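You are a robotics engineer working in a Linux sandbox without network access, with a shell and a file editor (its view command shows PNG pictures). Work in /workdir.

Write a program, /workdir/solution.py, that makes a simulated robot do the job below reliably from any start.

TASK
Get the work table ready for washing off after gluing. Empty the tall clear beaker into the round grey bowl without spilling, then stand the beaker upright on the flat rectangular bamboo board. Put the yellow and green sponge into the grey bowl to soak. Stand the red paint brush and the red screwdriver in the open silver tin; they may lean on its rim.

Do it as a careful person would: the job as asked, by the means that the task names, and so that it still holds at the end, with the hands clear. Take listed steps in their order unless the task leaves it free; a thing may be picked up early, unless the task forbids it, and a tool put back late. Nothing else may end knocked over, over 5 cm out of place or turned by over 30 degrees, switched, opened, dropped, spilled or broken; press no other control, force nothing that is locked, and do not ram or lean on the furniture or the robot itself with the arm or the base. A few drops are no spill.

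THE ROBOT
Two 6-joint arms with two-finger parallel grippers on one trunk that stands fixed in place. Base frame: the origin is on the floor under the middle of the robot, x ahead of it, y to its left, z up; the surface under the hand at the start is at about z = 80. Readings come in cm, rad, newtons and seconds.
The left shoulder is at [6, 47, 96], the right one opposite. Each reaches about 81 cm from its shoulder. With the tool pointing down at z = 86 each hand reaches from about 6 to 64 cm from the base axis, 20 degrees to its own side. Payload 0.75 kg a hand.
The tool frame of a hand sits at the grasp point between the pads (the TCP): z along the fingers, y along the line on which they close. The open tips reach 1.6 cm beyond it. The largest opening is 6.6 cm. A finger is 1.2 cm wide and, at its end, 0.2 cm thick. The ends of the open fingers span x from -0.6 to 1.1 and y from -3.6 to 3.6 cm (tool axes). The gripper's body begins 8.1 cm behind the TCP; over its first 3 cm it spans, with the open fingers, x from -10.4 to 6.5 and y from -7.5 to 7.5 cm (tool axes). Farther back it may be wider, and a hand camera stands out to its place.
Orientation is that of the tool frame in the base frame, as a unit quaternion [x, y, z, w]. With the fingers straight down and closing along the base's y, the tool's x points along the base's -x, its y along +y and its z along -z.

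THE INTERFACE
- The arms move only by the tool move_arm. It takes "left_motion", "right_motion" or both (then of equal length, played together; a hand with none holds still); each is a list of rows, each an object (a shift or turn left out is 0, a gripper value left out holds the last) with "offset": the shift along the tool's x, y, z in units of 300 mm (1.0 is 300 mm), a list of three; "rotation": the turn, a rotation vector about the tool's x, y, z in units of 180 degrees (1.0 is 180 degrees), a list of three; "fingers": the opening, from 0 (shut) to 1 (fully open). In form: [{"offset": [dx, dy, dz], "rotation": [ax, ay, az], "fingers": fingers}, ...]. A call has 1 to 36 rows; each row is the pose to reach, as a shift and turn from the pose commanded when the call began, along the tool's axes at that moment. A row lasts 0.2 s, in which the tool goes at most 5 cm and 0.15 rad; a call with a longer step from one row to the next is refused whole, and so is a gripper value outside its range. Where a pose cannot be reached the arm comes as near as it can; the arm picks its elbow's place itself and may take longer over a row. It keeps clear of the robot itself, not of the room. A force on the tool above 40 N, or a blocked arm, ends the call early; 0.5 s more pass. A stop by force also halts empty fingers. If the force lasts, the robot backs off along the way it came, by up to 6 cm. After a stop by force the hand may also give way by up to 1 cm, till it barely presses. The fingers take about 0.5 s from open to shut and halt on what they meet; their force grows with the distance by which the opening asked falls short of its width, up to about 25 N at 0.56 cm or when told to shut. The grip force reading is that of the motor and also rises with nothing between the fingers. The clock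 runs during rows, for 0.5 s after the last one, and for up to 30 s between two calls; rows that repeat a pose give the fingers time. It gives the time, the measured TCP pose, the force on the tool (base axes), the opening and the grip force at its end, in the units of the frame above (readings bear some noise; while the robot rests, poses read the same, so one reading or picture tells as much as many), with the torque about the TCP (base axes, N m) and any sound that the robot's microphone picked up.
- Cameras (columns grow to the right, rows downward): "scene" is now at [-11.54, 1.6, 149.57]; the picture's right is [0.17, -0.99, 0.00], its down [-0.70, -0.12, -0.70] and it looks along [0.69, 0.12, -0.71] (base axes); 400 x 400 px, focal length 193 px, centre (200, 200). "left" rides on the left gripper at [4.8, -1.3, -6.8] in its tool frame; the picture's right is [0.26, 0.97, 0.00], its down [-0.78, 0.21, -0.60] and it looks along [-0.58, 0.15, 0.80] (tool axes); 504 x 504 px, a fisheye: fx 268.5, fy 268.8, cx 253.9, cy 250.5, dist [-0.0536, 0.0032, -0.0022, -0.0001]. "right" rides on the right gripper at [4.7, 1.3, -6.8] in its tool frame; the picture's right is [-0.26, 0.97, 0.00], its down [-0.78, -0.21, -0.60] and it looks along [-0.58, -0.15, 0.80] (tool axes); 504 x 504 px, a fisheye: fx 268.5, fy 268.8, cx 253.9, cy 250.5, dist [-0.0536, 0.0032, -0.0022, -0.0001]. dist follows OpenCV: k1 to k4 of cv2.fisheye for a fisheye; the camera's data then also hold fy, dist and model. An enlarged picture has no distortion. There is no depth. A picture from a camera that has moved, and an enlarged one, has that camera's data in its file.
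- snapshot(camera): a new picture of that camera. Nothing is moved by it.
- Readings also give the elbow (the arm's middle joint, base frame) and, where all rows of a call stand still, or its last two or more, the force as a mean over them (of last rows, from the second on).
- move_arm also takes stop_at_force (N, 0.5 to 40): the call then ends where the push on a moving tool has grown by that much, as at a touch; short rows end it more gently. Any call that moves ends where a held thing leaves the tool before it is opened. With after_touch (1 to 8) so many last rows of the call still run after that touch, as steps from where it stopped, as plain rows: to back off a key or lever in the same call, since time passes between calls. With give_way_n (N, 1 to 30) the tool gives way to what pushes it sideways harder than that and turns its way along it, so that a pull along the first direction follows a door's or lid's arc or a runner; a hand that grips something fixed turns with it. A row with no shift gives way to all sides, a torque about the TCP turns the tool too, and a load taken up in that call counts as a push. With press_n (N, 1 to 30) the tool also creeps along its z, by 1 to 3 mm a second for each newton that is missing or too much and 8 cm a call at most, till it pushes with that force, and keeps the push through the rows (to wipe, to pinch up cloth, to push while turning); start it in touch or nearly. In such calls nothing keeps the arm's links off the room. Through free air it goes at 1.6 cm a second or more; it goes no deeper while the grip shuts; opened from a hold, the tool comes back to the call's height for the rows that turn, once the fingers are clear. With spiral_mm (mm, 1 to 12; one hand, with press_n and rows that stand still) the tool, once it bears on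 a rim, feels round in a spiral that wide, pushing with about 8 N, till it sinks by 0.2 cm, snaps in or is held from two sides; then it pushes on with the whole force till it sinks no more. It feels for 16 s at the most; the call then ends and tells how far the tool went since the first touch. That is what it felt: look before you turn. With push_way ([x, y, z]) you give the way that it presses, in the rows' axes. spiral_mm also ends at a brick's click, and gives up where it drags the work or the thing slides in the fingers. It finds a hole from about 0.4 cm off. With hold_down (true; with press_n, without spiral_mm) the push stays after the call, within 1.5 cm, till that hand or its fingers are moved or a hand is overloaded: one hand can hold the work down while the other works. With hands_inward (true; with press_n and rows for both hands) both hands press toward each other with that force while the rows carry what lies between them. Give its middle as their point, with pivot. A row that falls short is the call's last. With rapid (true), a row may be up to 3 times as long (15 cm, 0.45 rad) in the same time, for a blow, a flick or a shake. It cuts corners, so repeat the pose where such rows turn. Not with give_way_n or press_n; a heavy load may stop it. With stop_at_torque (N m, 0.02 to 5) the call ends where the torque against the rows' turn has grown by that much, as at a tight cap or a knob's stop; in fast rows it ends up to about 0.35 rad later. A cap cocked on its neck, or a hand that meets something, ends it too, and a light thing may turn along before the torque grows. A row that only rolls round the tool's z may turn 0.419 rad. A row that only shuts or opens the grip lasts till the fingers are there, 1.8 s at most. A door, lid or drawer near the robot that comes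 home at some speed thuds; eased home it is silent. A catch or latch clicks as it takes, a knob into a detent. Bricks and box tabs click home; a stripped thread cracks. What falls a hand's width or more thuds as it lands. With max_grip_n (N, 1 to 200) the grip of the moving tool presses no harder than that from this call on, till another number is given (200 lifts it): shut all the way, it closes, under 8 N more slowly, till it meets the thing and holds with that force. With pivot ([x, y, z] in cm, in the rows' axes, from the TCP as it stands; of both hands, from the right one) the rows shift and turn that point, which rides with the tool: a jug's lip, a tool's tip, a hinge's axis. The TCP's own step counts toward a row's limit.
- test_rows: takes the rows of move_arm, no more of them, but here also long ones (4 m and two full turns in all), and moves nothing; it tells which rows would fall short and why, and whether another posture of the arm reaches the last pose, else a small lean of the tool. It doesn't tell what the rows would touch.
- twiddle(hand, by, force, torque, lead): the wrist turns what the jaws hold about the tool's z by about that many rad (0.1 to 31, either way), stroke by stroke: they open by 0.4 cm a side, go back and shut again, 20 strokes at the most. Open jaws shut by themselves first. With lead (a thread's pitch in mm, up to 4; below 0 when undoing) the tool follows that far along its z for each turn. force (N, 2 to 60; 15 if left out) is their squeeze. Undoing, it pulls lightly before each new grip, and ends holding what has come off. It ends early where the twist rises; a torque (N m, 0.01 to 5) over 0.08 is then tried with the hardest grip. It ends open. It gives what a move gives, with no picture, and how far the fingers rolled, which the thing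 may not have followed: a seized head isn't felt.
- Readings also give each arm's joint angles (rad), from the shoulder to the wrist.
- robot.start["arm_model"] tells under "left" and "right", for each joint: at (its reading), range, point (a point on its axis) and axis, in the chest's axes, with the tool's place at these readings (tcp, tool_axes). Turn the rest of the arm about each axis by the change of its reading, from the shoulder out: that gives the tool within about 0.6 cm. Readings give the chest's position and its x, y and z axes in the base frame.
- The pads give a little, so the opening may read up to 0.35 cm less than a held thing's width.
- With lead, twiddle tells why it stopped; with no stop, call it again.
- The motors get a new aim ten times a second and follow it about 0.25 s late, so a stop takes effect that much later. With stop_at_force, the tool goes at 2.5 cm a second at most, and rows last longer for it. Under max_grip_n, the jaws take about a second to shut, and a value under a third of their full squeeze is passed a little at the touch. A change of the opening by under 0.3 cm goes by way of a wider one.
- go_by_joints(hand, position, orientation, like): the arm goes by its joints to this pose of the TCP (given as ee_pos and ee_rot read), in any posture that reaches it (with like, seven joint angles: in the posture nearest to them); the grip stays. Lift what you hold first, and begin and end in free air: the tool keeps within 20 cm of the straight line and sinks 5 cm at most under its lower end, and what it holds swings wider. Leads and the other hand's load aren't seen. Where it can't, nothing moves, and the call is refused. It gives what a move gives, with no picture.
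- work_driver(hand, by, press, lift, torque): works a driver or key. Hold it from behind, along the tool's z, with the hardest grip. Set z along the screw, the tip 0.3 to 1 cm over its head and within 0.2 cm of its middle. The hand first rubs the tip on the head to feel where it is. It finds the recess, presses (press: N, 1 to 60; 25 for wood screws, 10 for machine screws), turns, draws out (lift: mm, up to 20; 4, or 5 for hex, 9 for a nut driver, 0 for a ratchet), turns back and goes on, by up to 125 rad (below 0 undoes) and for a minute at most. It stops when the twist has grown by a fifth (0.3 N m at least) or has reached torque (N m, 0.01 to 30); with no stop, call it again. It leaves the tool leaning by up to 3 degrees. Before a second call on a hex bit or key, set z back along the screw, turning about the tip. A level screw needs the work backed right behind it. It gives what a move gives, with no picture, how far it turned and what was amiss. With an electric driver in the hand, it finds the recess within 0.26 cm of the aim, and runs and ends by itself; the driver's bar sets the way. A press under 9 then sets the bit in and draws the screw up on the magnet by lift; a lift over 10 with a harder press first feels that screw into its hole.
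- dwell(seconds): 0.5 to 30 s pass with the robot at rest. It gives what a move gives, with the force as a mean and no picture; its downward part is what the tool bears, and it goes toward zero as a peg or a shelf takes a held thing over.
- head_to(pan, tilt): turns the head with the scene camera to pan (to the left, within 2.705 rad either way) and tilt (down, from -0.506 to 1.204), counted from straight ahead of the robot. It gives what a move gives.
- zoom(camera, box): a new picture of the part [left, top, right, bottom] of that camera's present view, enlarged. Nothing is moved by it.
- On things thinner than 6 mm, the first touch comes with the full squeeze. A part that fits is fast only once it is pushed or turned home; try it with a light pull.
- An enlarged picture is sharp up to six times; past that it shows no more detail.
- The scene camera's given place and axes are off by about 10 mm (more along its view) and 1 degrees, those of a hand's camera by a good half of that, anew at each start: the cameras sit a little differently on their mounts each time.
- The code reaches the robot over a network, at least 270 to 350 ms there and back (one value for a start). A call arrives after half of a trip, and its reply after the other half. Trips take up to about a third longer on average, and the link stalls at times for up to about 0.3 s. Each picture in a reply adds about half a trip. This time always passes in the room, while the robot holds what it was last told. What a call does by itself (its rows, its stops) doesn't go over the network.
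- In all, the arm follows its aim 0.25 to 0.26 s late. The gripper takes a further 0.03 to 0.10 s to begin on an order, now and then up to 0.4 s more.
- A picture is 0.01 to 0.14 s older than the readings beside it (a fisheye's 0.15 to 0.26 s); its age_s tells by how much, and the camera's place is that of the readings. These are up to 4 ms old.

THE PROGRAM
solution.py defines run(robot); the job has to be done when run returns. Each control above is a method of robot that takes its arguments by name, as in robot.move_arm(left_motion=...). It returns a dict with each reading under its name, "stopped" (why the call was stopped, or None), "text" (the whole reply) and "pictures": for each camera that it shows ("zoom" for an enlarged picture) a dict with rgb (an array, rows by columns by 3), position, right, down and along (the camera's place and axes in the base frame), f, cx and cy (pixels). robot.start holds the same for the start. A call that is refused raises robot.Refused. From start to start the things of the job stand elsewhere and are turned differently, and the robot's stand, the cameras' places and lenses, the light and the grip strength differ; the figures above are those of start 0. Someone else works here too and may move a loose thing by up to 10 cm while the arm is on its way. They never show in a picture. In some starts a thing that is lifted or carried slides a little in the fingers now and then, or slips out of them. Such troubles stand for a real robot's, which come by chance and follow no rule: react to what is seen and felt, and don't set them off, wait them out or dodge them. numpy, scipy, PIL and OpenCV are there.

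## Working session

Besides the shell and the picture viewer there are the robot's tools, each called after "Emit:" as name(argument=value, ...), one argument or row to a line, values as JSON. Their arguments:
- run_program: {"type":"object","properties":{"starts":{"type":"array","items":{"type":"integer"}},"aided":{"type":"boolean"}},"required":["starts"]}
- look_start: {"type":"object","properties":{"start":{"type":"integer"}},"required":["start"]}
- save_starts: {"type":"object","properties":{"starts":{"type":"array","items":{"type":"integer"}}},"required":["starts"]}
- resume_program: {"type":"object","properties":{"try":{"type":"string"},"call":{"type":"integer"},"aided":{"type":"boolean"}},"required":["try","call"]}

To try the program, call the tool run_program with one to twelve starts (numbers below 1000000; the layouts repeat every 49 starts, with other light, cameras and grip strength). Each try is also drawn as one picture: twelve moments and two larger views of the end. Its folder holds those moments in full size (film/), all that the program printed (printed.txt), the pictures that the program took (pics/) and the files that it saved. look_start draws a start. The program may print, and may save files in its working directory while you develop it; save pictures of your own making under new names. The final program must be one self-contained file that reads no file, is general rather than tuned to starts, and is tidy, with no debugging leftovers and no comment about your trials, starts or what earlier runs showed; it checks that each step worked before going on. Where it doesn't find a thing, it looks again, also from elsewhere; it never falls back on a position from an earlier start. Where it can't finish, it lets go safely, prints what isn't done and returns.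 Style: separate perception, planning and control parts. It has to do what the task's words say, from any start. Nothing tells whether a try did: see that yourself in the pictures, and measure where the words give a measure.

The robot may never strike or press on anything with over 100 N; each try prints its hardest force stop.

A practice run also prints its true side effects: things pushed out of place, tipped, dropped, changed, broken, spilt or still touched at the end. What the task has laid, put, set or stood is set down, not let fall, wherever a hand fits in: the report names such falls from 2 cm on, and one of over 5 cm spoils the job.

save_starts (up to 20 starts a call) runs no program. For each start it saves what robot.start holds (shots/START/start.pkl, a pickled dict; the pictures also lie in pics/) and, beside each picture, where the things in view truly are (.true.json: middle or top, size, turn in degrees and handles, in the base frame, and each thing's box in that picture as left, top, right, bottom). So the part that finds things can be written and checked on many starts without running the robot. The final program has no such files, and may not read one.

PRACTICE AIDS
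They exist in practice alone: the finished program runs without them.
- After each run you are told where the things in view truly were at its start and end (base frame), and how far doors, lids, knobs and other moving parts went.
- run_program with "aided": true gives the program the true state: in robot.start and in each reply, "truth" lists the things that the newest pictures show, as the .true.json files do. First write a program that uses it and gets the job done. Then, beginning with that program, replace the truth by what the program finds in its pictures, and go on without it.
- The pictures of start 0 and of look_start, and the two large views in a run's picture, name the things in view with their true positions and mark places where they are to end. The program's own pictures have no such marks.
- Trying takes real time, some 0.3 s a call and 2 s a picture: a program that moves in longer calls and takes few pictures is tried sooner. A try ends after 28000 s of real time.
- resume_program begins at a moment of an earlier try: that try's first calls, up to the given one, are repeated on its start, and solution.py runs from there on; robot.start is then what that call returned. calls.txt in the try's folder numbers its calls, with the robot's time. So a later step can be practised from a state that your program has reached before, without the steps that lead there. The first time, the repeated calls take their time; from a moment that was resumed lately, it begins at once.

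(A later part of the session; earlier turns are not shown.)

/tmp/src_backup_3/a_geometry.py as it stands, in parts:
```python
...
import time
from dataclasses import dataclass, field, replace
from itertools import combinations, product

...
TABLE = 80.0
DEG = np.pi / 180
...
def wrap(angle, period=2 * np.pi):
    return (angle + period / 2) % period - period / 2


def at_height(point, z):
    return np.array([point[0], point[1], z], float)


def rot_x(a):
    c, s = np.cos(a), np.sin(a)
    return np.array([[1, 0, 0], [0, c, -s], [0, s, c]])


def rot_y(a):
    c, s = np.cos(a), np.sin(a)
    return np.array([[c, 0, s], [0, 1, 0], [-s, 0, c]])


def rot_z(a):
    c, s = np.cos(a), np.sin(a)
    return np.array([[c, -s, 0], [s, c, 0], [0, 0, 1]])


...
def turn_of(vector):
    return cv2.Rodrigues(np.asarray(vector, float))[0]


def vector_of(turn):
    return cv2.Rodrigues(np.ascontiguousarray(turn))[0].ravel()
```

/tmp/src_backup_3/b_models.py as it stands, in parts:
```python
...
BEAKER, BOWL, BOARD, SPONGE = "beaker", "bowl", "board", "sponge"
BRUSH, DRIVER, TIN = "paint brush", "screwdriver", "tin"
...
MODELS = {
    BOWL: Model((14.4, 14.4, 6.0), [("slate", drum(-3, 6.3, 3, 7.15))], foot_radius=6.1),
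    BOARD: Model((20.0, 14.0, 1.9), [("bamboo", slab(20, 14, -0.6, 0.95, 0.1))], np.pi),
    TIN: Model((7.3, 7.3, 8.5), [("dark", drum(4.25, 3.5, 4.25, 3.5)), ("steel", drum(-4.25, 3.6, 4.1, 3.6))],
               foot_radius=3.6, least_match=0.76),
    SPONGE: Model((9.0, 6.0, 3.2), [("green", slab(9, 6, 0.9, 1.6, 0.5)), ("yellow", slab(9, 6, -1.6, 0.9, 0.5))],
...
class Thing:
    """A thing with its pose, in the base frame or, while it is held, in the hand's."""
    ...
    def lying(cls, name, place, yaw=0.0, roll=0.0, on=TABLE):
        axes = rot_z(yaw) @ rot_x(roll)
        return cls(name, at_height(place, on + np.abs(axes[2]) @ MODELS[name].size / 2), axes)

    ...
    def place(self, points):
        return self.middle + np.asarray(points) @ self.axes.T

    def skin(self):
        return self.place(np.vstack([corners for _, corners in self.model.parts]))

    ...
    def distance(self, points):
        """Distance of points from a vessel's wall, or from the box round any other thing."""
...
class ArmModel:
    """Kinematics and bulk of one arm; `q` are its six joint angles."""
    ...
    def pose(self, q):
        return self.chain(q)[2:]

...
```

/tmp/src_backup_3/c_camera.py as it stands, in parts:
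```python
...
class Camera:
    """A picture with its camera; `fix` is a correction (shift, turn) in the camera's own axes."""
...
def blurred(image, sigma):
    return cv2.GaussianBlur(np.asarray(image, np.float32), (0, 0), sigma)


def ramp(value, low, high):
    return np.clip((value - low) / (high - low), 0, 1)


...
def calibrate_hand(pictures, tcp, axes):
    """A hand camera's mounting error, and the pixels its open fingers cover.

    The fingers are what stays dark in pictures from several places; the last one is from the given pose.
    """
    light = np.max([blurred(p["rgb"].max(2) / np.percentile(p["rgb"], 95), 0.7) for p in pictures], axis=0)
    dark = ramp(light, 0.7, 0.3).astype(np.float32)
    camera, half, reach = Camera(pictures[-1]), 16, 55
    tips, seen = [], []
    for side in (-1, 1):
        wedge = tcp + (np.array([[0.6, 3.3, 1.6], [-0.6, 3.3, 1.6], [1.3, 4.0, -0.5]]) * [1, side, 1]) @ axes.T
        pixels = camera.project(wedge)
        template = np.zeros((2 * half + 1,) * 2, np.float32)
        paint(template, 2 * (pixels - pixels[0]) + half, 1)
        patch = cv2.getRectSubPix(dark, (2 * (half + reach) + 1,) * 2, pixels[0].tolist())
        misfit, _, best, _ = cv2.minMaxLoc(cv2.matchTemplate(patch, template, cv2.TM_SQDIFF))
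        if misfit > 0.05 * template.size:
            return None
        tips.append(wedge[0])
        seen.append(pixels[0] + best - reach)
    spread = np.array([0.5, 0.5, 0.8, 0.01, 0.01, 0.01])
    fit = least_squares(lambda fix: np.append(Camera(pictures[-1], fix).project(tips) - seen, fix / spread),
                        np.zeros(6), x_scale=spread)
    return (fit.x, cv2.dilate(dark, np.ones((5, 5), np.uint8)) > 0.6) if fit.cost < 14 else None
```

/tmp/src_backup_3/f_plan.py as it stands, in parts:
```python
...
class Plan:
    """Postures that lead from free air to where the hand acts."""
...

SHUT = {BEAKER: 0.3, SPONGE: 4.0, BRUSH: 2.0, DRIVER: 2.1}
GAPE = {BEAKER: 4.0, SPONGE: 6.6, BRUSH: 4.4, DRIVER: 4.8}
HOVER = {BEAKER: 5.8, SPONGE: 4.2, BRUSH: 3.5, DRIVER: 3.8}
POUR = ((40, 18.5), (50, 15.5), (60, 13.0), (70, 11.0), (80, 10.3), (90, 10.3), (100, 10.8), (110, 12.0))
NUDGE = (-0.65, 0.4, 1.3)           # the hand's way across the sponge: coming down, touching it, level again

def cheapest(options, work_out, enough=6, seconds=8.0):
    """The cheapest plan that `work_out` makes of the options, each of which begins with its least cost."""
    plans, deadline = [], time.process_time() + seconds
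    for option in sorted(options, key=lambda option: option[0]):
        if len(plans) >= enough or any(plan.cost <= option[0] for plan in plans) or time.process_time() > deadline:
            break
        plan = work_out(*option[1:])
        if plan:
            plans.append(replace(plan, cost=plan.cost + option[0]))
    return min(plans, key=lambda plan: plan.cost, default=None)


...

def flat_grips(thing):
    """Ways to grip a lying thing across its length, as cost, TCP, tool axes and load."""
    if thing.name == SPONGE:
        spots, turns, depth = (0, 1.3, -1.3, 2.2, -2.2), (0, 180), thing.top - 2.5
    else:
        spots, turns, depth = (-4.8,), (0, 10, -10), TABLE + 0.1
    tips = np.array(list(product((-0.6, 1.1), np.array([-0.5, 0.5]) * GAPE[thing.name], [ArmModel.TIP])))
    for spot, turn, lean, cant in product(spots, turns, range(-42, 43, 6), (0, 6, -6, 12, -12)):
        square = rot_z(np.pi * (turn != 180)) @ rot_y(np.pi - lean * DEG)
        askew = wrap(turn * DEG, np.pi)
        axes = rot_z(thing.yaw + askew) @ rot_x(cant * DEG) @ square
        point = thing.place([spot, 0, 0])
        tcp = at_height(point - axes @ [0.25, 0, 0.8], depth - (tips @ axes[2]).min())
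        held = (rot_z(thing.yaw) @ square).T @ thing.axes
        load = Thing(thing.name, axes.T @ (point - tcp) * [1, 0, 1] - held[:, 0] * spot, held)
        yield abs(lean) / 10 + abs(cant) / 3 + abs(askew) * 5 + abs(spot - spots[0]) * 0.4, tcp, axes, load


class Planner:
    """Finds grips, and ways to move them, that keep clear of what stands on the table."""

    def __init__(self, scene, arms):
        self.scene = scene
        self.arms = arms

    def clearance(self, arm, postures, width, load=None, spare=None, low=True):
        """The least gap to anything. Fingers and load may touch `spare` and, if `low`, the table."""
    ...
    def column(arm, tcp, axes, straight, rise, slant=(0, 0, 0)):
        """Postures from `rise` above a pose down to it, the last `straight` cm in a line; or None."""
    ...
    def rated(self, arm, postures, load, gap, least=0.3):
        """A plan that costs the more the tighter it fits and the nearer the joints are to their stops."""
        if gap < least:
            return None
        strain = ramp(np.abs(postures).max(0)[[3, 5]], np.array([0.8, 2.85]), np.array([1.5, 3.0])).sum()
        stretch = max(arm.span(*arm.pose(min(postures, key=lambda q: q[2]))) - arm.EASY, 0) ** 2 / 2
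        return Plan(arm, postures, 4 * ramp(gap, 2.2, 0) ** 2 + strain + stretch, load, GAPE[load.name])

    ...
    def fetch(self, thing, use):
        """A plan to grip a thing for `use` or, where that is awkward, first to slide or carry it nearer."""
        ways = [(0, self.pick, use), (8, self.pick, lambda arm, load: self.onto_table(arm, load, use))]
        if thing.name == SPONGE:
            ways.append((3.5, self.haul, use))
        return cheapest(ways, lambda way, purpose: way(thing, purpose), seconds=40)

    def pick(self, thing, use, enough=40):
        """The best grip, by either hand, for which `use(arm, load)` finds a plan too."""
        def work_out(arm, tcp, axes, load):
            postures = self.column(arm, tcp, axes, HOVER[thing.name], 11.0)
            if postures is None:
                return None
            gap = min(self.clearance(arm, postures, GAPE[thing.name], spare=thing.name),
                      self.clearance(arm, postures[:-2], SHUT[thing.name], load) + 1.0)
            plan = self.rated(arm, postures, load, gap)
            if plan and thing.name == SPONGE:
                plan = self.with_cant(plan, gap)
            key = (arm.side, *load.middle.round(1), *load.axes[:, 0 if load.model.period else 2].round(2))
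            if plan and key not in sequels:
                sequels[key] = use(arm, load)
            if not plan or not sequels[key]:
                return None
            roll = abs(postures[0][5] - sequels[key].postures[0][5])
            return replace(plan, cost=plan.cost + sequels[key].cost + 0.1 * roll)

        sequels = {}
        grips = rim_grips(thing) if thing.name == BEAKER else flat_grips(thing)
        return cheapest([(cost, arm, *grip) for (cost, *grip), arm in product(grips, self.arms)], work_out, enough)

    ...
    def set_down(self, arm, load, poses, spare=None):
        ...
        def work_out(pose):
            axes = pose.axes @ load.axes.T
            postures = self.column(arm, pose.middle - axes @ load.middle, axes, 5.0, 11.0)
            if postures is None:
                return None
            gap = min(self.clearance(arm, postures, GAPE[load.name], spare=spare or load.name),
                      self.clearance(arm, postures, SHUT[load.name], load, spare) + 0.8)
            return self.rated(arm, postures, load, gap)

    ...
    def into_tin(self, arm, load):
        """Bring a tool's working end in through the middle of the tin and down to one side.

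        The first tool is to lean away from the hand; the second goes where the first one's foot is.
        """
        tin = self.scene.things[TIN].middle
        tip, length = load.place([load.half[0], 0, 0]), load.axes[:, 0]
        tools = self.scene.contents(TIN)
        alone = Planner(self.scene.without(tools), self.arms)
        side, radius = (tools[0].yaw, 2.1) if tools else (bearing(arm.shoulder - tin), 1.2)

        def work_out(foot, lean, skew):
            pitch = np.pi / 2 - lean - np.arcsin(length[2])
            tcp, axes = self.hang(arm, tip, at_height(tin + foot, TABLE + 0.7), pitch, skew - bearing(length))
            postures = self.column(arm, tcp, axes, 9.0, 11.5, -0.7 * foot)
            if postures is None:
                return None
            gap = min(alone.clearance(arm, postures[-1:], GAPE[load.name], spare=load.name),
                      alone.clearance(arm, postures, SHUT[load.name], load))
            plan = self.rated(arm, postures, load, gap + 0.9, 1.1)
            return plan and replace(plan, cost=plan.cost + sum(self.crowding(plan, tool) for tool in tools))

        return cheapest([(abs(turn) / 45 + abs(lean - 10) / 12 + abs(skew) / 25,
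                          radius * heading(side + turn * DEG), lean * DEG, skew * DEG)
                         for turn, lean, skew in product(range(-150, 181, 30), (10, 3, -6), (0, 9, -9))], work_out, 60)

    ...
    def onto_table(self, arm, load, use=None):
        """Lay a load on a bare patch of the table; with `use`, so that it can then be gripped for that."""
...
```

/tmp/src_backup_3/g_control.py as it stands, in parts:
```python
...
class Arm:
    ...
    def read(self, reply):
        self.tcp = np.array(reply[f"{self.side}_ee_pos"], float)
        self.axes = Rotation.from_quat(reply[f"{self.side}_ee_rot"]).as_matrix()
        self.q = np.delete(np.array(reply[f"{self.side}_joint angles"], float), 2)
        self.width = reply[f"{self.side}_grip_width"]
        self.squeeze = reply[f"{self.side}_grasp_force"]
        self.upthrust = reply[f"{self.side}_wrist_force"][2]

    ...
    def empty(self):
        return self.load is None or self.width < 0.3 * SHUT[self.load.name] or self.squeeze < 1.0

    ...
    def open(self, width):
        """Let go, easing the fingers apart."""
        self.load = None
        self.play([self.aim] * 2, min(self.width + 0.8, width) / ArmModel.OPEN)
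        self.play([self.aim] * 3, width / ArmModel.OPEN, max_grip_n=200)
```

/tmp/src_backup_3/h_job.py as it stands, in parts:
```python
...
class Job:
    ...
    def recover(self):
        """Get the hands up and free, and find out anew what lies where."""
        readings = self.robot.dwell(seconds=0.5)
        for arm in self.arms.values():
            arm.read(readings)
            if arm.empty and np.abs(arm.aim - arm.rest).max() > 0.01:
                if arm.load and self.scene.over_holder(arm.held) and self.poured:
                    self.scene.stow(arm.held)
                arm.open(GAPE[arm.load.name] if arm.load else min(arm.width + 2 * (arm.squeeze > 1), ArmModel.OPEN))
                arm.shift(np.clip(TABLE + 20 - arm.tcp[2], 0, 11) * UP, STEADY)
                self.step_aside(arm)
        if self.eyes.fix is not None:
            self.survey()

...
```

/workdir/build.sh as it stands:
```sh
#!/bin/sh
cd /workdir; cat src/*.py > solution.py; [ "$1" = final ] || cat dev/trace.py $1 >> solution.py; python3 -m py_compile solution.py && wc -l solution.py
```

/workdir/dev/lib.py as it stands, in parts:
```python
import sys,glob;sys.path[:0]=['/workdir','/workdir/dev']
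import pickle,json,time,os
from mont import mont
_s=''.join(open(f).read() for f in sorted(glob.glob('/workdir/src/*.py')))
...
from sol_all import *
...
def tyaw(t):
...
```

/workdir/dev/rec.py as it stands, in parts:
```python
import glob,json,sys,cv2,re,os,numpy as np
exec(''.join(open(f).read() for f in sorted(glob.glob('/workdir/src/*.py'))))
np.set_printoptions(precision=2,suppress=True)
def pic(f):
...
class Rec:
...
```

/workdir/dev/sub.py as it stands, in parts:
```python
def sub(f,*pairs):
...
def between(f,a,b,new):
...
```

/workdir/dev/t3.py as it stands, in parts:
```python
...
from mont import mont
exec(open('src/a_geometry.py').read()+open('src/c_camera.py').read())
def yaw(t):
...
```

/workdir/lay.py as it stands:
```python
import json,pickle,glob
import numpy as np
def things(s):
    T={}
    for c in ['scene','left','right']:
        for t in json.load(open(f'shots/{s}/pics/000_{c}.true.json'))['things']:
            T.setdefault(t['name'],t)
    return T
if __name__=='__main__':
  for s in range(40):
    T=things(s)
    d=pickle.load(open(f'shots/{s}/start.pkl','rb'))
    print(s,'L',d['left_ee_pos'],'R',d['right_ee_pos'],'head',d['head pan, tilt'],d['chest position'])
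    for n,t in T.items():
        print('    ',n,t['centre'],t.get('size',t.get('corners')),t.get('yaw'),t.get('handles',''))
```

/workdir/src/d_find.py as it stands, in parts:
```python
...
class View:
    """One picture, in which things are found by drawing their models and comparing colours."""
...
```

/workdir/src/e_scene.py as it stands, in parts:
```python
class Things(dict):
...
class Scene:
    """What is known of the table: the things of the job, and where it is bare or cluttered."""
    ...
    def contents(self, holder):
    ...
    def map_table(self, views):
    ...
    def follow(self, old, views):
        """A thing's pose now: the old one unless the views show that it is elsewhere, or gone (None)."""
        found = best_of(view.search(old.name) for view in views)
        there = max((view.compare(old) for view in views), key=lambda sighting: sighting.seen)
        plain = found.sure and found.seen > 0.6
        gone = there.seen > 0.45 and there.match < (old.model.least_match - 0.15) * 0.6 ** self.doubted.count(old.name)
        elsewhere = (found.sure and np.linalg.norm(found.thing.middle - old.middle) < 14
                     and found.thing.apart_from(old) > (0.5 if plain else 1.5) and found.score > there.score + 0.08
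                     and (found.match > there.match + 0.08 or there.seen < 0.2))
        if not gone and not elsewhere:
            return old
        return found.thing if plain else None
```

View /workdir/pics/a.png

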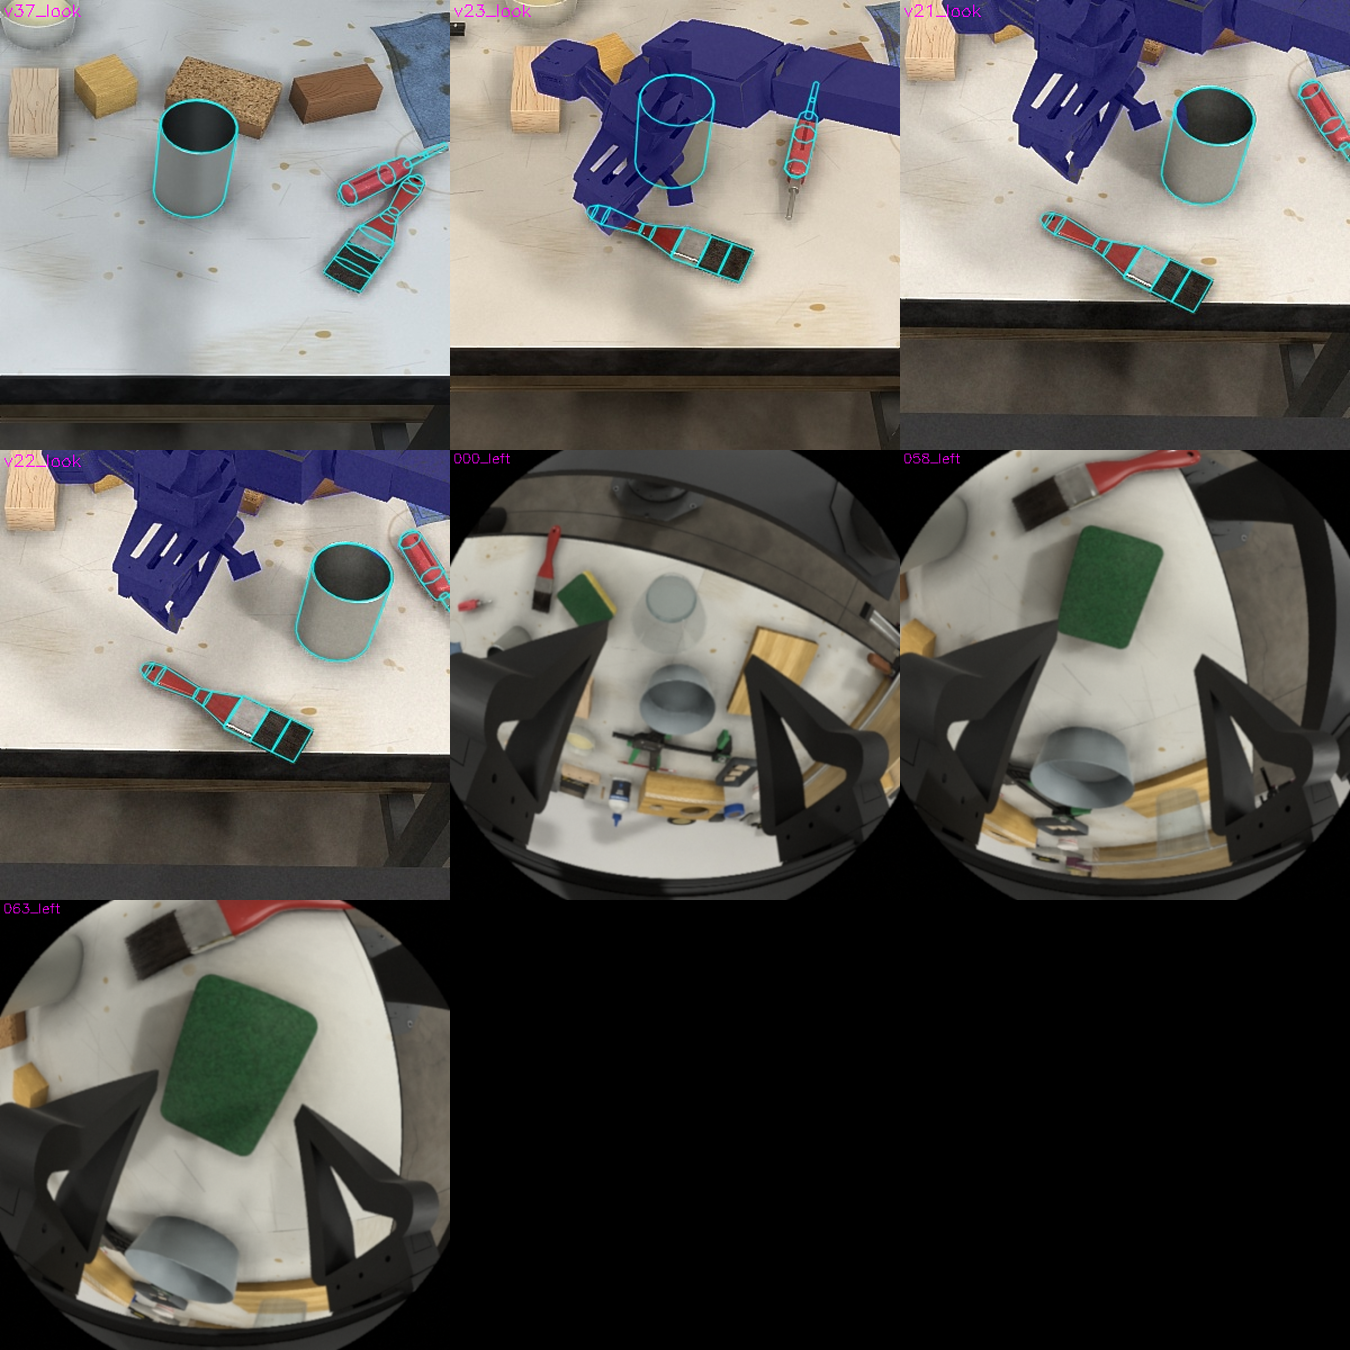

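```bash
cd /workdir/dev; python3 - <<'EOF'
from sub import *
sub('c_camera.py','''    The fingers are what stays dark in pictures from several places; the last one is from the given pose.
    """
    light = np.max([blurred(p["rgb"].max(2) / np.percentile(p["rgb"], 95), 0.7) for p in pictures], axis=0)
''','''    The fingers are what stays dark grey in pictures from several places; the last one is from the given pose.
    """
    images = np.array([blurred(picture["rgb"] / np.percentile(picture["rgb"], 95), 0.7) for picture in pictures])
    green = images[..., 1] - images[..., ::2].max(-1)
    light = (images.max(-1) + 3 * np.maximum(green - 0.02, 0)).max(0)
''')
sub('e_scene.py','''        elsewhere = (found.sure and np.linalg''','''        doubtful = not found.sure or (there.sure and found.seen < there.seen - 0.15)
        elsewhere = (not doubtful and np.linalg''')
sub('f_plan.py','''        spots, turns, depth = (0, 1.3, -1.3, 2.2, -2.2), (0, 180), thing.top - 2.5
    else:
        spots, turns, depth = (-4.8,), (0, 10, -10), TABLE + 0.1
''','''        turns, depth = (0, 180), thing.top - 2.5
    else:
        turns, depth = (0, 10, -10), TABLE + 0.1
    spots = SPOTS[thing.name]
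''','abs(spot - spots[0]) * 0.4','spots[spot]',
'''POUR = (''','''SPOTS = {SPONGE: {0.0: 0, 1.3: 0.52, -1.3: 0.52, 2.2: 0.88, -2.2: 0.88},     # where along it to grip, and the cost
         BRUSH: {-4.8: 0, -2.2: 14, 2.6: 16},
         DRIVER: {-4.8: 0, -2.4: 14, 0.0: 16}}
POUR = (''',
'''def cheapest(''','''def gape(load):
    """How wide the fingers open for a grip; the brush is broader beyond its handle."""
    return GAPE[load.name] + 1.6 * (load.name == BRUSH and load.middle @ load.axes[:, 0] < 0)


def cheapest(''',
'strain + stretch, load, GAPE[load.name])','strain + stretch, load, gape(load))',
'self.clearance(arm, postures, GAPE[thing.name], spare','self.clearance(arm, postures, gape(load), spare',
'self.clearance(arm, postures, GAPE[load.name], spare','self.clearance(arm, postures, gape(load), spare',
'postures[-1:], GAPE[load.name]','postures[-1:], gape(load)')
sub('h_job.py','GAPE[arm.load.name]','gape(arm.load)')
EOF
cat > t33.py <<'EOF'
from rec import *
import time
r=Rec('../runs/050_start3005')
S=Scene(Things(r.things)); 
views=[View(Camera(p,r.fix),r.cast) for p in r.pics[2:6]]
S.map_table(views)
del S.things[SPONGE]; del S.things[BEAKER]
P=Planner(S,[ArmModel('left'),ArmModel('right')])
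def tr(n):
    t=time.time(); p=P.fetch(S.things[n],P.into_tin)
    return p and (p.arm.side, round(p.cost,1), round(-p.load.middle@p.load.axes[:,0],1), p.width, bool(P.into_tin(p.arm,p.load))), round(time.time()-t,1)
S.things[BRUSH]=Thing.lying(BRUSH,(46.9,-29.1),144*DEG); print(tr(BRUSH))
rng=np.random.default_rng(0); D=S.things[DRIVER]
k=0
while k<25:
    b=Thing.lying(BRUSH,(rng.uniform(38,56),rng.uniform(-40,0)),rng.uniform(-np.pi,np.pi))
    g=min(S.things[o].distance(b.skin()).min() for o in (TIN,DRIVER))
    if 0<g<1 and np.linalg.norm((b.middle-S.things[TIN].middle)[:2])>4: S.things[BRUSH]=b; k+=1; print(b.middle[:2],round(b.yaw/DEG),tr(BRUSH),flush=True)
k=0; del S.things[BRUSH]
while k<12:
    b=Thing.lying(DRIVER,(rng.uniform(38,56),rng.uniform(-40,0)),rng.uniform(-np.pi,np.pi))
    g=min(S.things[o].distance(b.skin()).min() for o in (TIN,))
    if 0<g<2 and np.linalg.norm((b.middle-S.things[TIN].middle)[:2])>4: S.things[DRIVER]=b; k+=1; print('D',(b.middle-S.things[TIN].middle)@b.axes,tr(DRIVER),flush=True)
EOF
timeout 560 python3 t33.py
```

```text
(('right', np.float64(27.3), np.float64(2.3), np.float64(6.0), False), 16.6)
[54.83 -7.37] -179 (None, 1.0)
[ 49.08 -24.65] 179 (('right', np.float64(3.7), np.float64(-5.0), np.float64(4.4), True), 0.3)
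[46.75 -4.42] 156 (('right', np.float64(22.5), np.float64(-2.2), np.float64(4.4), True), 20.6)
[ 45.65 -15.19] 178 (('right', np.float64(24.4), np.float64(-2.2), np.float64(4.4), True), 20.1)
[ 55.08 -21.6 ] 93 (('right', np.float64(16.5), np.float64(-2.5), np.float64(4.4), True), 7.5)
[ 46.95 -18.83] 103 (('right', np.float64(1.5), np.float64(-5.0), np.float64(4.4), True), 0.1)
[52.43 -3.06] -84 (('left', np.float64(7.2), np.float64(-5.4), np.float64(4.4), True), 0.5)
[ 44.2  -22.79] 168 (('right', np.float64(4.4), np.float64(-5.0), np.float64(4.4), True), 0.2)
[ 48.12 -29.65] -93 (('right', np.float64(7.4), np.float64(-5.3), np.float64(4.4), True), 0.5)
[ 43.19 -16.56] 19 (('right', np.float64(1.0), np.float64(-5.0), np.float64(4.4), True), 0.0)
[ 52.57 -17.58] -76 (('right', np.float64(20.9), np.float64(-2.2), np.float64(4.4), True), 14.9)
[ 55.26 -25.22] 19 (('right', np.float64(28.1), np.float64(2.3), np.float64(6.0), False), 12.6)
[48.69 -6.07] -128 (None, 1.5)
[ 52.81 -23.38] 119 (('right', np.float64(27.7), np.float64(2.2), np.float64(6.0), False), 13.7)
[46.8  -0.94] 99 (('left', np.float64(9.9), np.float64(-4.6), np.float64(4.4), True), 4.6)
[ 53.86 -19.57] -56 (('right', np.float64(18.4), np.float64(-2.3), np.float64(4.4), True), 11.4)
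[55.25 -2.97] 89 (('left', np.float64(36.1), np.float64(2.9), np.float64(6.0), False), 3.2)
[ 47.42 -36.44] 173 (('right', np.float64(2.7), np.float64(-5.0), np.float64(4.4), True), 0.1)
[ 55.61 -16.41] -65 (('right', np.float64(30.9), np.float64(2.4), np.float64(6.0), False), 16.2)
[ 51.07 -36.49] -38 (('right', np.float64(0.2), np.float64(-5.1), np.float64(4.4), True), 0.0)
[51.79 -3.39] -134 (('right', np.float64(14.9), np.float64(-4.6), np.float64(4.4), True), 0.7)
[ 49.41 -20.14] -121 (('right', np.float64(6.0), np.float64(-4.7), np.float64(4.4), True), 0.6)
[ 46.29 -19.7 ] 104 (('right', np.float64(2.2), np.float64(-5.0), np.float64(4.4), True), 0.1)
[46.66 -7.46] 37 (('right', np.float64(3.0), np.float64(-5.3), np.float64(4.4), True), 0.1)
[55.89 -8.75] -5 (None, 1.3)
D [-3.16 -3.82 -3.15] (None, 1.2)
D [-9.12 -3.03 -3.15] (('right', np.float64(1.1), np.float64(-5.1), 4.8, True), 0.0)
D [-9.08  5.03 -3.15] (('right', np.float64(1.8), np.float64(-4.9), 4.8, True), 0.1)
D [ 8.79 -0.53 -3.15] (('right', np.float64(25.4), np.float64(-2.5), 4.8, False), 14.2)
D [-0.32  6.14 -3.15] (None, 1.5)
D [-5.03  4.28 -3.15] (('right', np.float64(1.6), np.float64(-5.1), 4.8, True), 0.1)
D [ 4.78 -3.24 -3.15] (('right', np.float64(31.3), np.float64(0.1), 4.8, False), 9.0)
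D [ 6.84  1.1  -3.15] (('right', np.float64(27.3), np.float64(-0.1), 4.8, False), 17.6)
D [ 1.34 -5.67 -3.15] (('right', np.float64(5.7), np.float64(-5.4), 4.8, True), 0.3)
D [-4.27  0.32 -3.15] (None, 1.0)
D [ 3.61 -4.1  -3.15] (None, 0.8)
D [ 4.14 -1.11 -3.15] (None, 1.8)
```

```bash
cd /workdir/dev; cat > t34.py <<'EOF'
from rec import *
import rec
old={}; exec(''.join(open(f).read() for f in sorted(glob.glob('/tmp/src_backup_3/*.py'))),old)
# tool pose from the camera's nominal mount
M={'left':([4.8,-1.3,-6.8],[[0.26,0.97,0],[-0.78,0.21,-0.60],[-0.58,0.15,0.80]]),'right':([4.7,1.3,-6.8],[[-0.26,0.97,0],[-0.78,-0.21,-0.60],[-0.58,-0.15,0.80]])}
n=0;ds=[]
for d in sorted(glob.glob('../runs/0[45]*_start*')):
    for side in M:
        fs=sorted(glob.glob(f'{d}/pics/*_{side}.png'))
        if len(fs)<3: continue
        ps=[pic(f) for f in fs[:3]]; c=Camera(ps[-1]); A=c.axes@turn_of(vector_of(np.array(M[side][1]).T)).T; t=c.eye-A@M[side][0]
        a=old['calibrate_hand'](ps,t,A); b=calibrate_hand(ps,t,A); n+=1
        if a is None or b is None: print(d,side,a is not None,b is not None)
        else: ds.append(np.abs(a[0]-b[0])[:3].max())
print(n,np.percentile(ds,[50,90,100]))
EOF
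timeout 500 python3 t34.py
```

```text
../runs/040_start311 left False False
../runs/049_start2047 left False False
../runs/050_start3007 left False True
41 [0. 0. 0.]
```

```bash
cd /workdir/dev; python3 - <<'EOF'
from sub import *
between('f_plan.py','SHUT = {','HOVER = ','''Grip = namedtuple("Grip", "spot cost shut gape")        # where along a thing, and the fingers' widths there

GRIPS = {
    BEAKER: [Grip(0.0, 0, 0.3, 4.0)],
    SPONGE: [Grip(spot, 0.4 * abs(spot), 4.0, 6.6) for spot in (0.0, 1.3, -1.3, 2.2, -2.2)],
    BRUSH: [Grip(-4.8, 0, 2.0, 4.4), Grip(-2.2, 14, 1.2, 4.0), Grip(2.6, 16, 3.7, 6.0)],
    DRIVER: [Grip(-4.8, 0, 2.1, 4.8), Grip(-0.6, 14, 2.1, 4.8), Grip(4.2, 18, 0.5, 3.0)],
}
''')
between('f_plan.py','SPOTS = {','POUR = (','')
between('f_plan.py','def gape(','def cheapest(','''def grip_on(load):
    """The listed grip that comes nearest to how a load is held."""
    return min(GRIPS[load.name], key=lambda grip: abs(grip.spot + load.middle @ load.axes[:, 0]))


''')
between('f_plan.py','def flat_grips(','class Planner','''def flat_grips(thing):
    """Ways to grip a lying thing across its length, as cost, TCP, tool axes and load."""
    if thing.name == SPONGE:
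        turn_costs, depth = {0: 0, 180: 0}, thing.top - 2.5
    else:
        turn_costs, depth = {0: 0, 10: 0.87, -10: 0.87, 180: 12}, TABLE + 0.1
    for grip, turn, lean, cant in product(GRIPS[thing.name], turn_costs, range(-42, 43, 6), (0, 6, -6, 12, -12)):
        tips = np.array(list(product((-0.6, 1.1), (-grip.gape / 2, grip.gape / 2), [ArmModel.TIP])))
        square = rot_z(np.pi * (turn != 180)) @ rot_y(np.pi - lean * DEG)
        axes = rot_z(thing.yaw + wrap(turn * DEG, np.pi)) @ rot_x(cant * DEG) @ square
        point = thing.place([grip.spot, 0, 0])
        tcp = at_height(point - axes @ [0.25, 0, 0.8], depth - (tips @ axes[2]).min())
        held = (rot_z(thing.yaw) @ square).T @ thing.axes
        load = Thing(thing.name, axes.T @ (point - tcp) * [1, 0, 1] - held[:, 0] * grip.spot, held)
        yield abs(lean) / 10 + abs(cant) / 3 + turn_costs[turn] + grip.cost, tcp, axes, load


''')
import re
for f in ('f_plan.py','g_control.py','h_job.py'):
    p='/workdir/src/'+f; s=open(p).read()
    s=s.replace('gape(load)','grip_on(load).gape').replace('gape(arm.load)','grip_on(arm.load).gape')
    s=s.replace('SHUT[self.load.name]','grip_on(self.load).shut')
    s=re.sub(r'SHUT\[(thing.name|load.name|BEAKER)\]','grip_on(load).shut',s)
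    open(p,'w').write(s)
sub('f_plan.py','''            return self.rated(arm, postures, load, self.clearance(arm, postures, grip_on(load).shut, load, low=False), 1.0)
''','''            gap = self.clearance(arm, postures, grip_on(load).shut, load, low=False)
            return self.rated(arm, postures, load, gap, 1.0)
''','''        tools = self.scene.contents(TIN)
''','''        if np.linalg.norm(tip) < MODELS[TIN].size[2] or length[0] < 0:      # held too short, or the wrong way round
            return None
        tools = self.scene.contents(TIN)
''')
sub('h_job.py','''                arm.open(grip_on(arm.load).gape if arm.load else min(arm.width + 2 * (arm.squeeze > 1), ArmModel.OPEN))
''','''                loose = min(arm.width + 2 * (arm.squeeze > 1), ArmModel.OPEN)
                arm.open(grip_on(arm.load).gape if arm.load else loose)
''')
sub('a_geometry.py','from dataclasses','from collections import namedtuple\nfrom dataclasses')
EOF
grep -n "SHUT\|GAPE" ../src/* trace.py; python3 - <<'EOF'
from rec import *
for c,t,a,l in list(flat_grips(Thing.lying(BRUSH,(40,0),0.3))):
    if c in (0,12): print(c,l.axes[:,0],l.middle)
EOF
sed -i 's/if 0<g<\([12]\) and .*>4:/if 0<g<\1 and b.distance(at_height(S.things[TIN].middle,81))>3.2:/' t33.py; timeout 560 python3 t33.py | sed 's/np.float64//g'; cd ..; python3 mont.py 3 450 runs/049_start2047/pics/*left.png
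```

```text
0.0 [ 1. -0. -0.] [ 5.05 -0.    1.1 ]
12.0 [-1.  0.  0.] [-4.55  0.    1.1 ]
(('right', (27.3), (2.3), 6.0, False), 9.8)
[ 49.08 -24.65] 179 (('right', (3.7), (-5.0), 4.4, True), 0.2)
[ 46.95 -18.83] 103 (('right', (1.5), (-5.0), 4.4, True), 0.1)
[ 44.2  -22.79] 168 (('right', (4.4), (-5.0), 4.4, True), 0.2)
[ 48.12 -29.65] -93 (('right', (7.4), (-5.3), 4.4, True), 0.5)
[ 55.26 -25.22] 19 (('right', (28.1), (2.3), 6.0, False), 6.4)
[48.69 -6.07] -128 (None, 1.7)
[ 52.81 -23.38] 119 (('right', (27.7), (2.2), 6.0, False), 7.5)
[ 47.42 -36.44] 173 (('right', (2.7), (-5.0), 4.4, True), 0.1)
[ 51.07 -36.49] -38 (('right', (0.2), (-5.1), 4.4, True), 0.0)
[51.79 -3.39] -134 (('right', (14.9), (-4.6), 4.4, True), 0.7)
[ 46.29 -19.7 ] 104 (('right', (2.2), (-5.0), 4.4, True), 0.1)
[46.66 -7.46] 37 (('right', (3.0), (-5.3), 4.4, True), 0.1)
[ 53.19 -23.04] 173 (('right', (1.4), (-5.0), 4.4, True), 0.1)
[ 54.45 -20.95] 131 (('right', (2.3), (-5.0), 4.4, True), 0.1)
[ 54.14 -16.67] -166 (None, 2.2)
[ 51.47 -36.53] -27 (('right', (0.6), (-5.1), 4.4, True), 0.0)
[ 47.51 -30.94] 100 (('right', (0.2), (-5.1), 4.4, True), 0.0)
[ 41.06 -16.91] 13 (('right', (0.4), (-5.0), 4.4, True), 0.0)
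[ 46.57 -29.67] -124 (('right', (19.5), (-2.3), 4.0, True), 10.6)
[53.78 -4.21] -163 (None, 1.4)
[ 48.92 -32.34] -138 (('right', (20.8), (-2.2), 4.0, True), 11.4)
[47.11 -7.38] -102 (('right', (7.9), (-4.9), 4.4, True), 0.7)
[ 44.4 -14.5] 63 (('right', (1.1), (-5.1), 4.4, True), 0.1)
[ 48.05 -24.51] 45 (('right', (0.3), (-5.0), 4.4, True), 0.0)
[ 41.3  -28.16] 27 (('right', (2.1), (-5.0), 4.4, True), 0.1)
D [10.77 -4.66 -3.15] (('right', (3.2), (-4.8), 4.8, True), 0.3)
D [-7.27  4.96 -3.15] (('right', (2.1), (-5.2), 4.8, True), 0.1)
D [11.3  -2.93 -3.15] (('right', (2.5), (-4.8), 4.8, True), 0.1)
D [-3.82 -5.19 -3.15] (None, 1.5)
D [ 1.59  6.33 -3.15] (('right', (5.3), (-5.4), 4.8, True), 0.2)
D [ 6.16 -4.87 -3.15] (('right', (27.3), (-0.5), 4.8, False), 8.4)
D [-5.24  4.83 -3.15] (('right', (1.2), (-5.1), 4.8, True), 0.1)
D [-6.45  5.31 -3.15] (('left', (9.1), (-5.5), 4.8, True), 3.5)
D [12.27 -1.71 -3.15] (('right', (7.6), (-5.1), 4.8, True), 0.4)
D [-10.05   3.25  -3.15] (('right', (0.4), (-5.0), 4.8, True), 0.0)
D [ 4.24 -4.77 -3.15] (('right', (8.1), (-5.0), 4.8, True), 1.0)
D [10.84 -2.78 -3.15] (('right', (3.2), (-4.8), 4.8, True), 0.3)
```

View /workdir/pics/a.png

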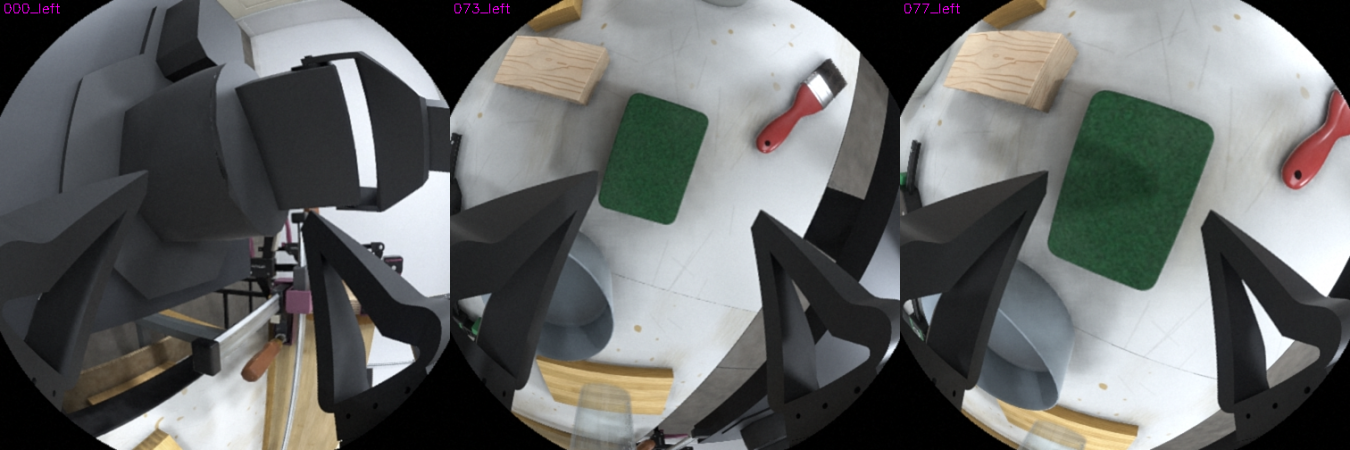

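```bash
cd /workdir/dev; cat > t35.py <<'EOF'
from rec import *
import rec
M={'left':([4.8,-1.3,-6.8],[[0.26,0.97,0],[-0.78,0.21,-0.60],[-0.58,0.15,0.80]])}
mm=cv2.minMaxLoc; gr=cv2.getRectSubPix; P=[]
cv2.minMaxLoc=lambda a:(print(mm(a)[0]/33**2,mm(a)[2]),mm(a))[1]
cv2.getRectSubPix=lambda *a:(P.append(gr(*a)),gr(*a))[1]
ls=rec.least_squares; rec.least_squares=lambda *a,**k:(print('cost',ls(*a,**k).cost,ls(*a,**k).x),ls(*a,**k))[1]
for d in ('040_start311','049_start2047'):
    side='left'; fs=sorted(glob.glob(f'../runs/{d}/pics/*_{side}.png'))
    ps=[pic(f) for f in fs[:3]]; c=Camera(ps[-1]); A=c.axes@turn_of(vector_of(np.array(M[side][1]).T)).T; t=c.eye-A@M[side][0]
    calibrate_hand(ps,t,A)
cv2.imwrite('../pics/a.png',cv2.resize(np.hstack(P)*255,None,fx=2,fy=2))
r=Rec('../runs/050_start3005')
S=Scene(Things(r.things)); S.map_table([View(Camera(p,r.fix),r.cast) for p in r.pics[2:6]])
del S.things[SPONGE]; del S.things[BEAKER]
Pl=Planner(S,[ArmModel('left'),ArmModel('right')])
for p,y in (((48.69,-6.07),-128),((54.14,-16.67),-166),((53.78,-4.21),-163)):
    b=S.things[BRUSH]=Thing.lying(BRUSH,p,y*DEG); out=[]
    print((S.things[TIN].middle-b.middle)@b.axes)
    for (c,t,a,l),arm in product(flat_grips(b),Pl.arms):
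        q=Pl.column(arm,t,a,3.5,11.0)
        if q: out.append((round(min(g1:=Pl.clearance(arm,q,grip_on(l).gape,spare=BRUSH),g2:=Pl.clearance(arm,q[:-2],grip_on(l).shut,l)+1),2),round(g1,2),round(g2,2),round(c,1),grip_on(l).spot,arm.side))
    print(sorted(out)[-3:])
EOF
python3 t35.py
```

```text
0.07282159698458304 (27, 59)
0.17757639258798927 (110, 19)
[1.5  5.76 3.65]
[(-0.14, -0.14, 0.27, 21.5, 2.6, 'right'), (-0.11, -0.11, 2.17, 6.7, -4.8, 'right'), (0.06, 0.06, 0.26, 18.9, 2.6, 'right')]
[ 0.37 -6.14  3.65]
[(-0.26, -0.26, 1.6, 16.6, -4.8, 'right'), (-0.09, -0.09, 2.35, 6.1, -4.8, 'right'), (0.0, 0.0, 1.03, 5.5, -4.8, 'right')]
[3.34 5.87 3.65]
[(-0.21, -0.21, 0.32, 21.5, 2.6, 'right'), (-0.13, -0.13, 0.32, 32.6, 2.6, 'right'), (-0.04, -0.04, 0.33, 19.2, 2.6, 'right')][ WARN:0@0.952] global loadsave.cpp:1063 imwrite_ Unsupported depth image for selected encoder is fallbacked to CV_8U.
```

View /workdir/pics/a.png

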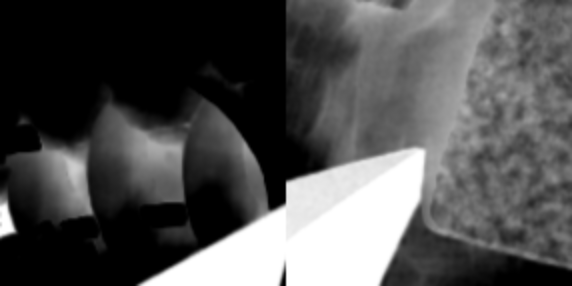

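```bash
cd /workdir/dev; grep -n "grip_on\|GRIPS" ../src/*.py | wc -l; grep -n "getRectSubPix" -A3 ../src/c_camera.py; grep -n "def rated" -A32 ../src/f_plan.py
```

```text
14
155:        patch = cv2.getRectSubPix(dark, (2 * (half + reach) + 1,) * 2, pixels[0].tolist())
156-        misfit, _, best, _ = cv2.minMaxLoc(cv2.matchTemplate(patch, template, cv2.TM_SQDIFF))
157-        if misfit > 0.05 * template.size:
158-            return None
126:    def rated(self, arm, postures, load, gap, least=0.3):
127-        """A plan that costs the more the tighter it fits and the nearer the joints are to their stops."""
128-        if gap < least:
129-            return None
130-        strain = ramp(np.abs(postures).max(0)[[3, 5]], np.array([0.8, 2.85]), np.array([1.5, 3.0])).sum()
131-        stretch = max(arm.span(*arm.pose(min(postures, key=lambda q: q[2]))) - arm.EASY, 0) ** 2 / 2
132-        return Plan(arm, postures, 4 * ramp(gap, 2.2, 0) ** 2 + strain + stretch, load, grip_on(load).gape)
133-
134-    def route(self, arm, start, end, width, load):
135-        """Postures that join two in free air, going no higher than it takes to pass everything."""
136-        def raised(q, height):
137-            tcp, axes = arm.pose(q)
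138-            return arm.joints(arm.drawn_in(tcp + height * UP, axes, arm.span(tcp, axes)), axes) if height else q
139-
140-        wanted = min(4.0 if load else 3.0, self.clearance(arm, [start, end], width, load, low=False) - 0.3)
141-        tried = []
142-        for first, last in sorted(product((0, 4, 8, 12, 18), repeat=2), key=sum):
143-            corners = [start, raised(start, first), raised(end, last), end]
144-            if all(q is not None for q in corners):
145-                way = [q for a, b in zip(corners, corners[1:]) for q in stepped(arm, a, b, 2.0, 0.15)]
146-                tried.append((self.clearance(arm, way, width, load, low=False), corners[1:]))
147-                if tried[-1][0] >= wanted:
148-                    break
149-        gap, corners = max(tried, key=lambda way: way[0])
150-        if gap < min(wanted, 1.0):
151-            raise Trouble("there is no free way for the arm")
152-        return corners
153-
154-    def fetch(self, thing, use):
155-        """A plan to grip a thing for `use` or, where that is awkward, first to slide or carry it nearer."""
156-        ways = [(0, self.pick, use), (8, self.pick, lambda arm, load: self.onto_table(arm, load, use))]
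157-        if thing.name == SPONGE:
158-            ways.append((3.5, self.haul, use))
```

```bash
cd /workdir/dev; python3 - <<'EOF'
from sub import *
sub('c_camera.py','''        misfit, _, best, _ = cv2.minMaxLoc(cv2.matchTemplate(patch, template, cv2.TM_SQDIFF))
''','''        patch = ramp(patch, min(float(np.percentile(patch, 65)), 0.7), 0.95)
        misfit, _, best, _ = cv2.minMaxLoc(cv2.matchTemplate(patch, template, cv2.TM_SQDIFF))
''')
between('f_plan.py','    def fetch(','        """The best grip, by either','''    def fetch(self, thing, use):
        """A plan to grip a thing for `use` or, where that is awkward, first to slide or carry it elsewhere.

        Only as a last resort may the hand brush against a neighbour.
        """
        def elsewhere(arm, load):
            return self.onto_table(arm, load, use)

        tight = partial(self.pick, least=-0.4)
        ways = [(0, self.pick, use), (8, self.pick, elsewhere), (40, tight, use), (48, tight, elsewhere)]
        if thing.name == SPONGE:
            ways.append((3.5, self.haul, use))
        return cheapest(ways, lambda way, purpose: way(thing, purpose), seconds=60)

    def pick(self, thing, use, enough=40, least=0.3):
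''')
sub('f_plan.py','''            plan = self.rated(arm, postures, load, gap)
            if plan and thing.name == SPONGE:''','''            plan = self.rated(arm, postures, load, gap, least)
            if plan and thing.name == SPONGE:''',
'''        return Plan(arm, postures, 4 * ramp(gap, 2.2, 0) ** 2 + strain + stretch, load, grip_on(load).gape)
''','''        tightness = 4 * ramp(gap, 2.2, 0) ** 2 + 20 * max(0.3 - gap, 0)
        return Plan(arm, postures, tightness + strain + stretch, load, grip_on(load).gape)
''')
sub('a_geometry.py','from itertools','from functools import partial\nfrom itertools')
EOF
timeout 280 python3 t34.py; timeout 280 python3 t33.py | sed 's/np.float64//g' | grep -n "None\|(4[0-9]\.\|(5[0-9]\.\|(6[0-9]\.\|(7[0-9]\."
```

```text
../runs/040_start311 left False False
../runs/049_start2047 left False True
../runs/050_start3007 left False True
41 [0.   0.02 0.04]
7:[48.69 -6.07] -128 (('right', (65.1), (-4.8), 4.4, True), 5.0)
16:[ 54.14 -16.67] -166 (('right', (62.0), (-5.0), 4.4, True), 5.0)
30:D [-3.82 -5.19 -3.15] (None, 2.4)
```

```bash
cd /workdir; timeout 550 python3 dev/t5.py | cut -c1-150 | grep -n "FAIL\|RELOC\|HAUL\|[0-9]s" ; grep -n "snapshot\|dwell\|head_to" runs/050_start3005/calls.txt | head; cat dev/only_tools.py
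```

```text
3:2  | HAUL l(-30,0)5.9 s55.0[-6.2  5. ] |  |  | 
5:4  | HAUL l(-40,0)6.5 s55.0[-9.2  7.7] |  |  | 
8:7  | HAUL l(-20,0)4.3 s55.0[-3.4  3.7] |  |  | 
10:9  | l(24,0)5.2 s56.0>1.1 s55.0 5s |  | 
12:11  | l(30,0)4.8 s55.0>1.8 s54.3 6s |  | 
14:13  | l(30,0)4.7 s55.2>1.6 s55.0 5s | l(0,0)2.0 s55.2>1.8 s55.7 | 
15:14  | HAUL l(-30,0)6.0 s54.1[-5.9  5.4] |  |  | 
17:16  | HAUL l(-20,0)4.3 s54.6[-3.5  3.6] |  |  | 
21:20  | HAUL l(-20,0)5.6 s54.1[-3.5  3.5] |  |  | 
24:23  | l(24,0)4.7 s55.6>1.2 s55.0 7s |  | 
27:26  | HAUL l(-20,0)4.3 s53.8[-3.9  3.1] |  |  | 
32:31  | HAUL l(-30,0)5.9 s54.6[-6.3  4.9] |  |  | 
35:34  | HAUL r(-40,0)18.2 s54.9[-3.8 -3.3] | HAUL l(-60,0)13.0 s55.1[-7.6  9.3] | l(-30,0)6.0 s52.2>2.4 s56.0 58s |  | 
37:36  |  |  | r(0,0)3.9 s50.3>3.0 s40.9 2s
38:37  | HAUL l(-10,0)4.7 s55.0[-10.    6.6] |  |  | r(-6,0)4.1 s55.0>1.7 s41.2
39:38  | HAUL l(-50,0)6.2 s54.7[-8.2  8.8] |  |  | 
40:39  | HAUL l(-50,0)6.9 s52.3[-9.2  7.7] |  |  | r(-18,-6)4.7 s56.2>0.0 s41.1
44:43  | HAUL l(-20,0)4.3 s55.0[-3.6  3.4] |  |  | 
45:44  | l(-24,0)4.0 s55.8>1.3 s55.0 9s |  | 
47:46  | HAUL l(-50,0)7.7 s54.1[-8.7  8.3] | l(-6,0)2.6 s55.0>1.9 s55.0 9s | r(0,0)2.8 s50.4>0.0 s37.2 | 
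3:3 5.4 s head_to
4:4 5.8 s snapshot
56:56 127.6 s snapshot
60:60 133.9 s snapshot
100:100 208.7 s dwell
126:126 249.1 s dwell
136:136 264.1 s dwell
141:141 269.4 s dwell
146:146 275.0 s dwell

_pa = Job.put_away
Job.put_away = lambda s, n, h: n in (BRUSH, DRIVER) and _pa(s, n, h)
Job.look_over = Job.empty_beaker = lambda s: None
```

```bash
cd /workdir; cat > dev/only_tools.py <<'EOF'

_pa = Job.put_away
Job.put_away = lambda s, n, h: n in (BRUSH, DRIVER) and _pa(s, n, h)
Job.look_over = lambda s: None
Job.empty_beaker = lambda s: setattr(s, "poured", True)
EOF
./build.sh dev/only_tools.py; sed -n 126,136p runs/050_start3005/calls.txt
```

```text
1910 solution.py
126 249.1 s dwell
127 250.2 s go_by_joints
128 251.4 s move_arm
129 253.1 s move_arm
130 255.2 s move_arm
131 258.6 s move_arm
132 258.9 s zoom
133 259.4 s zoom
134 260.1 s zoom
135 260.6 s zoom
136 264.1 s dwell
```

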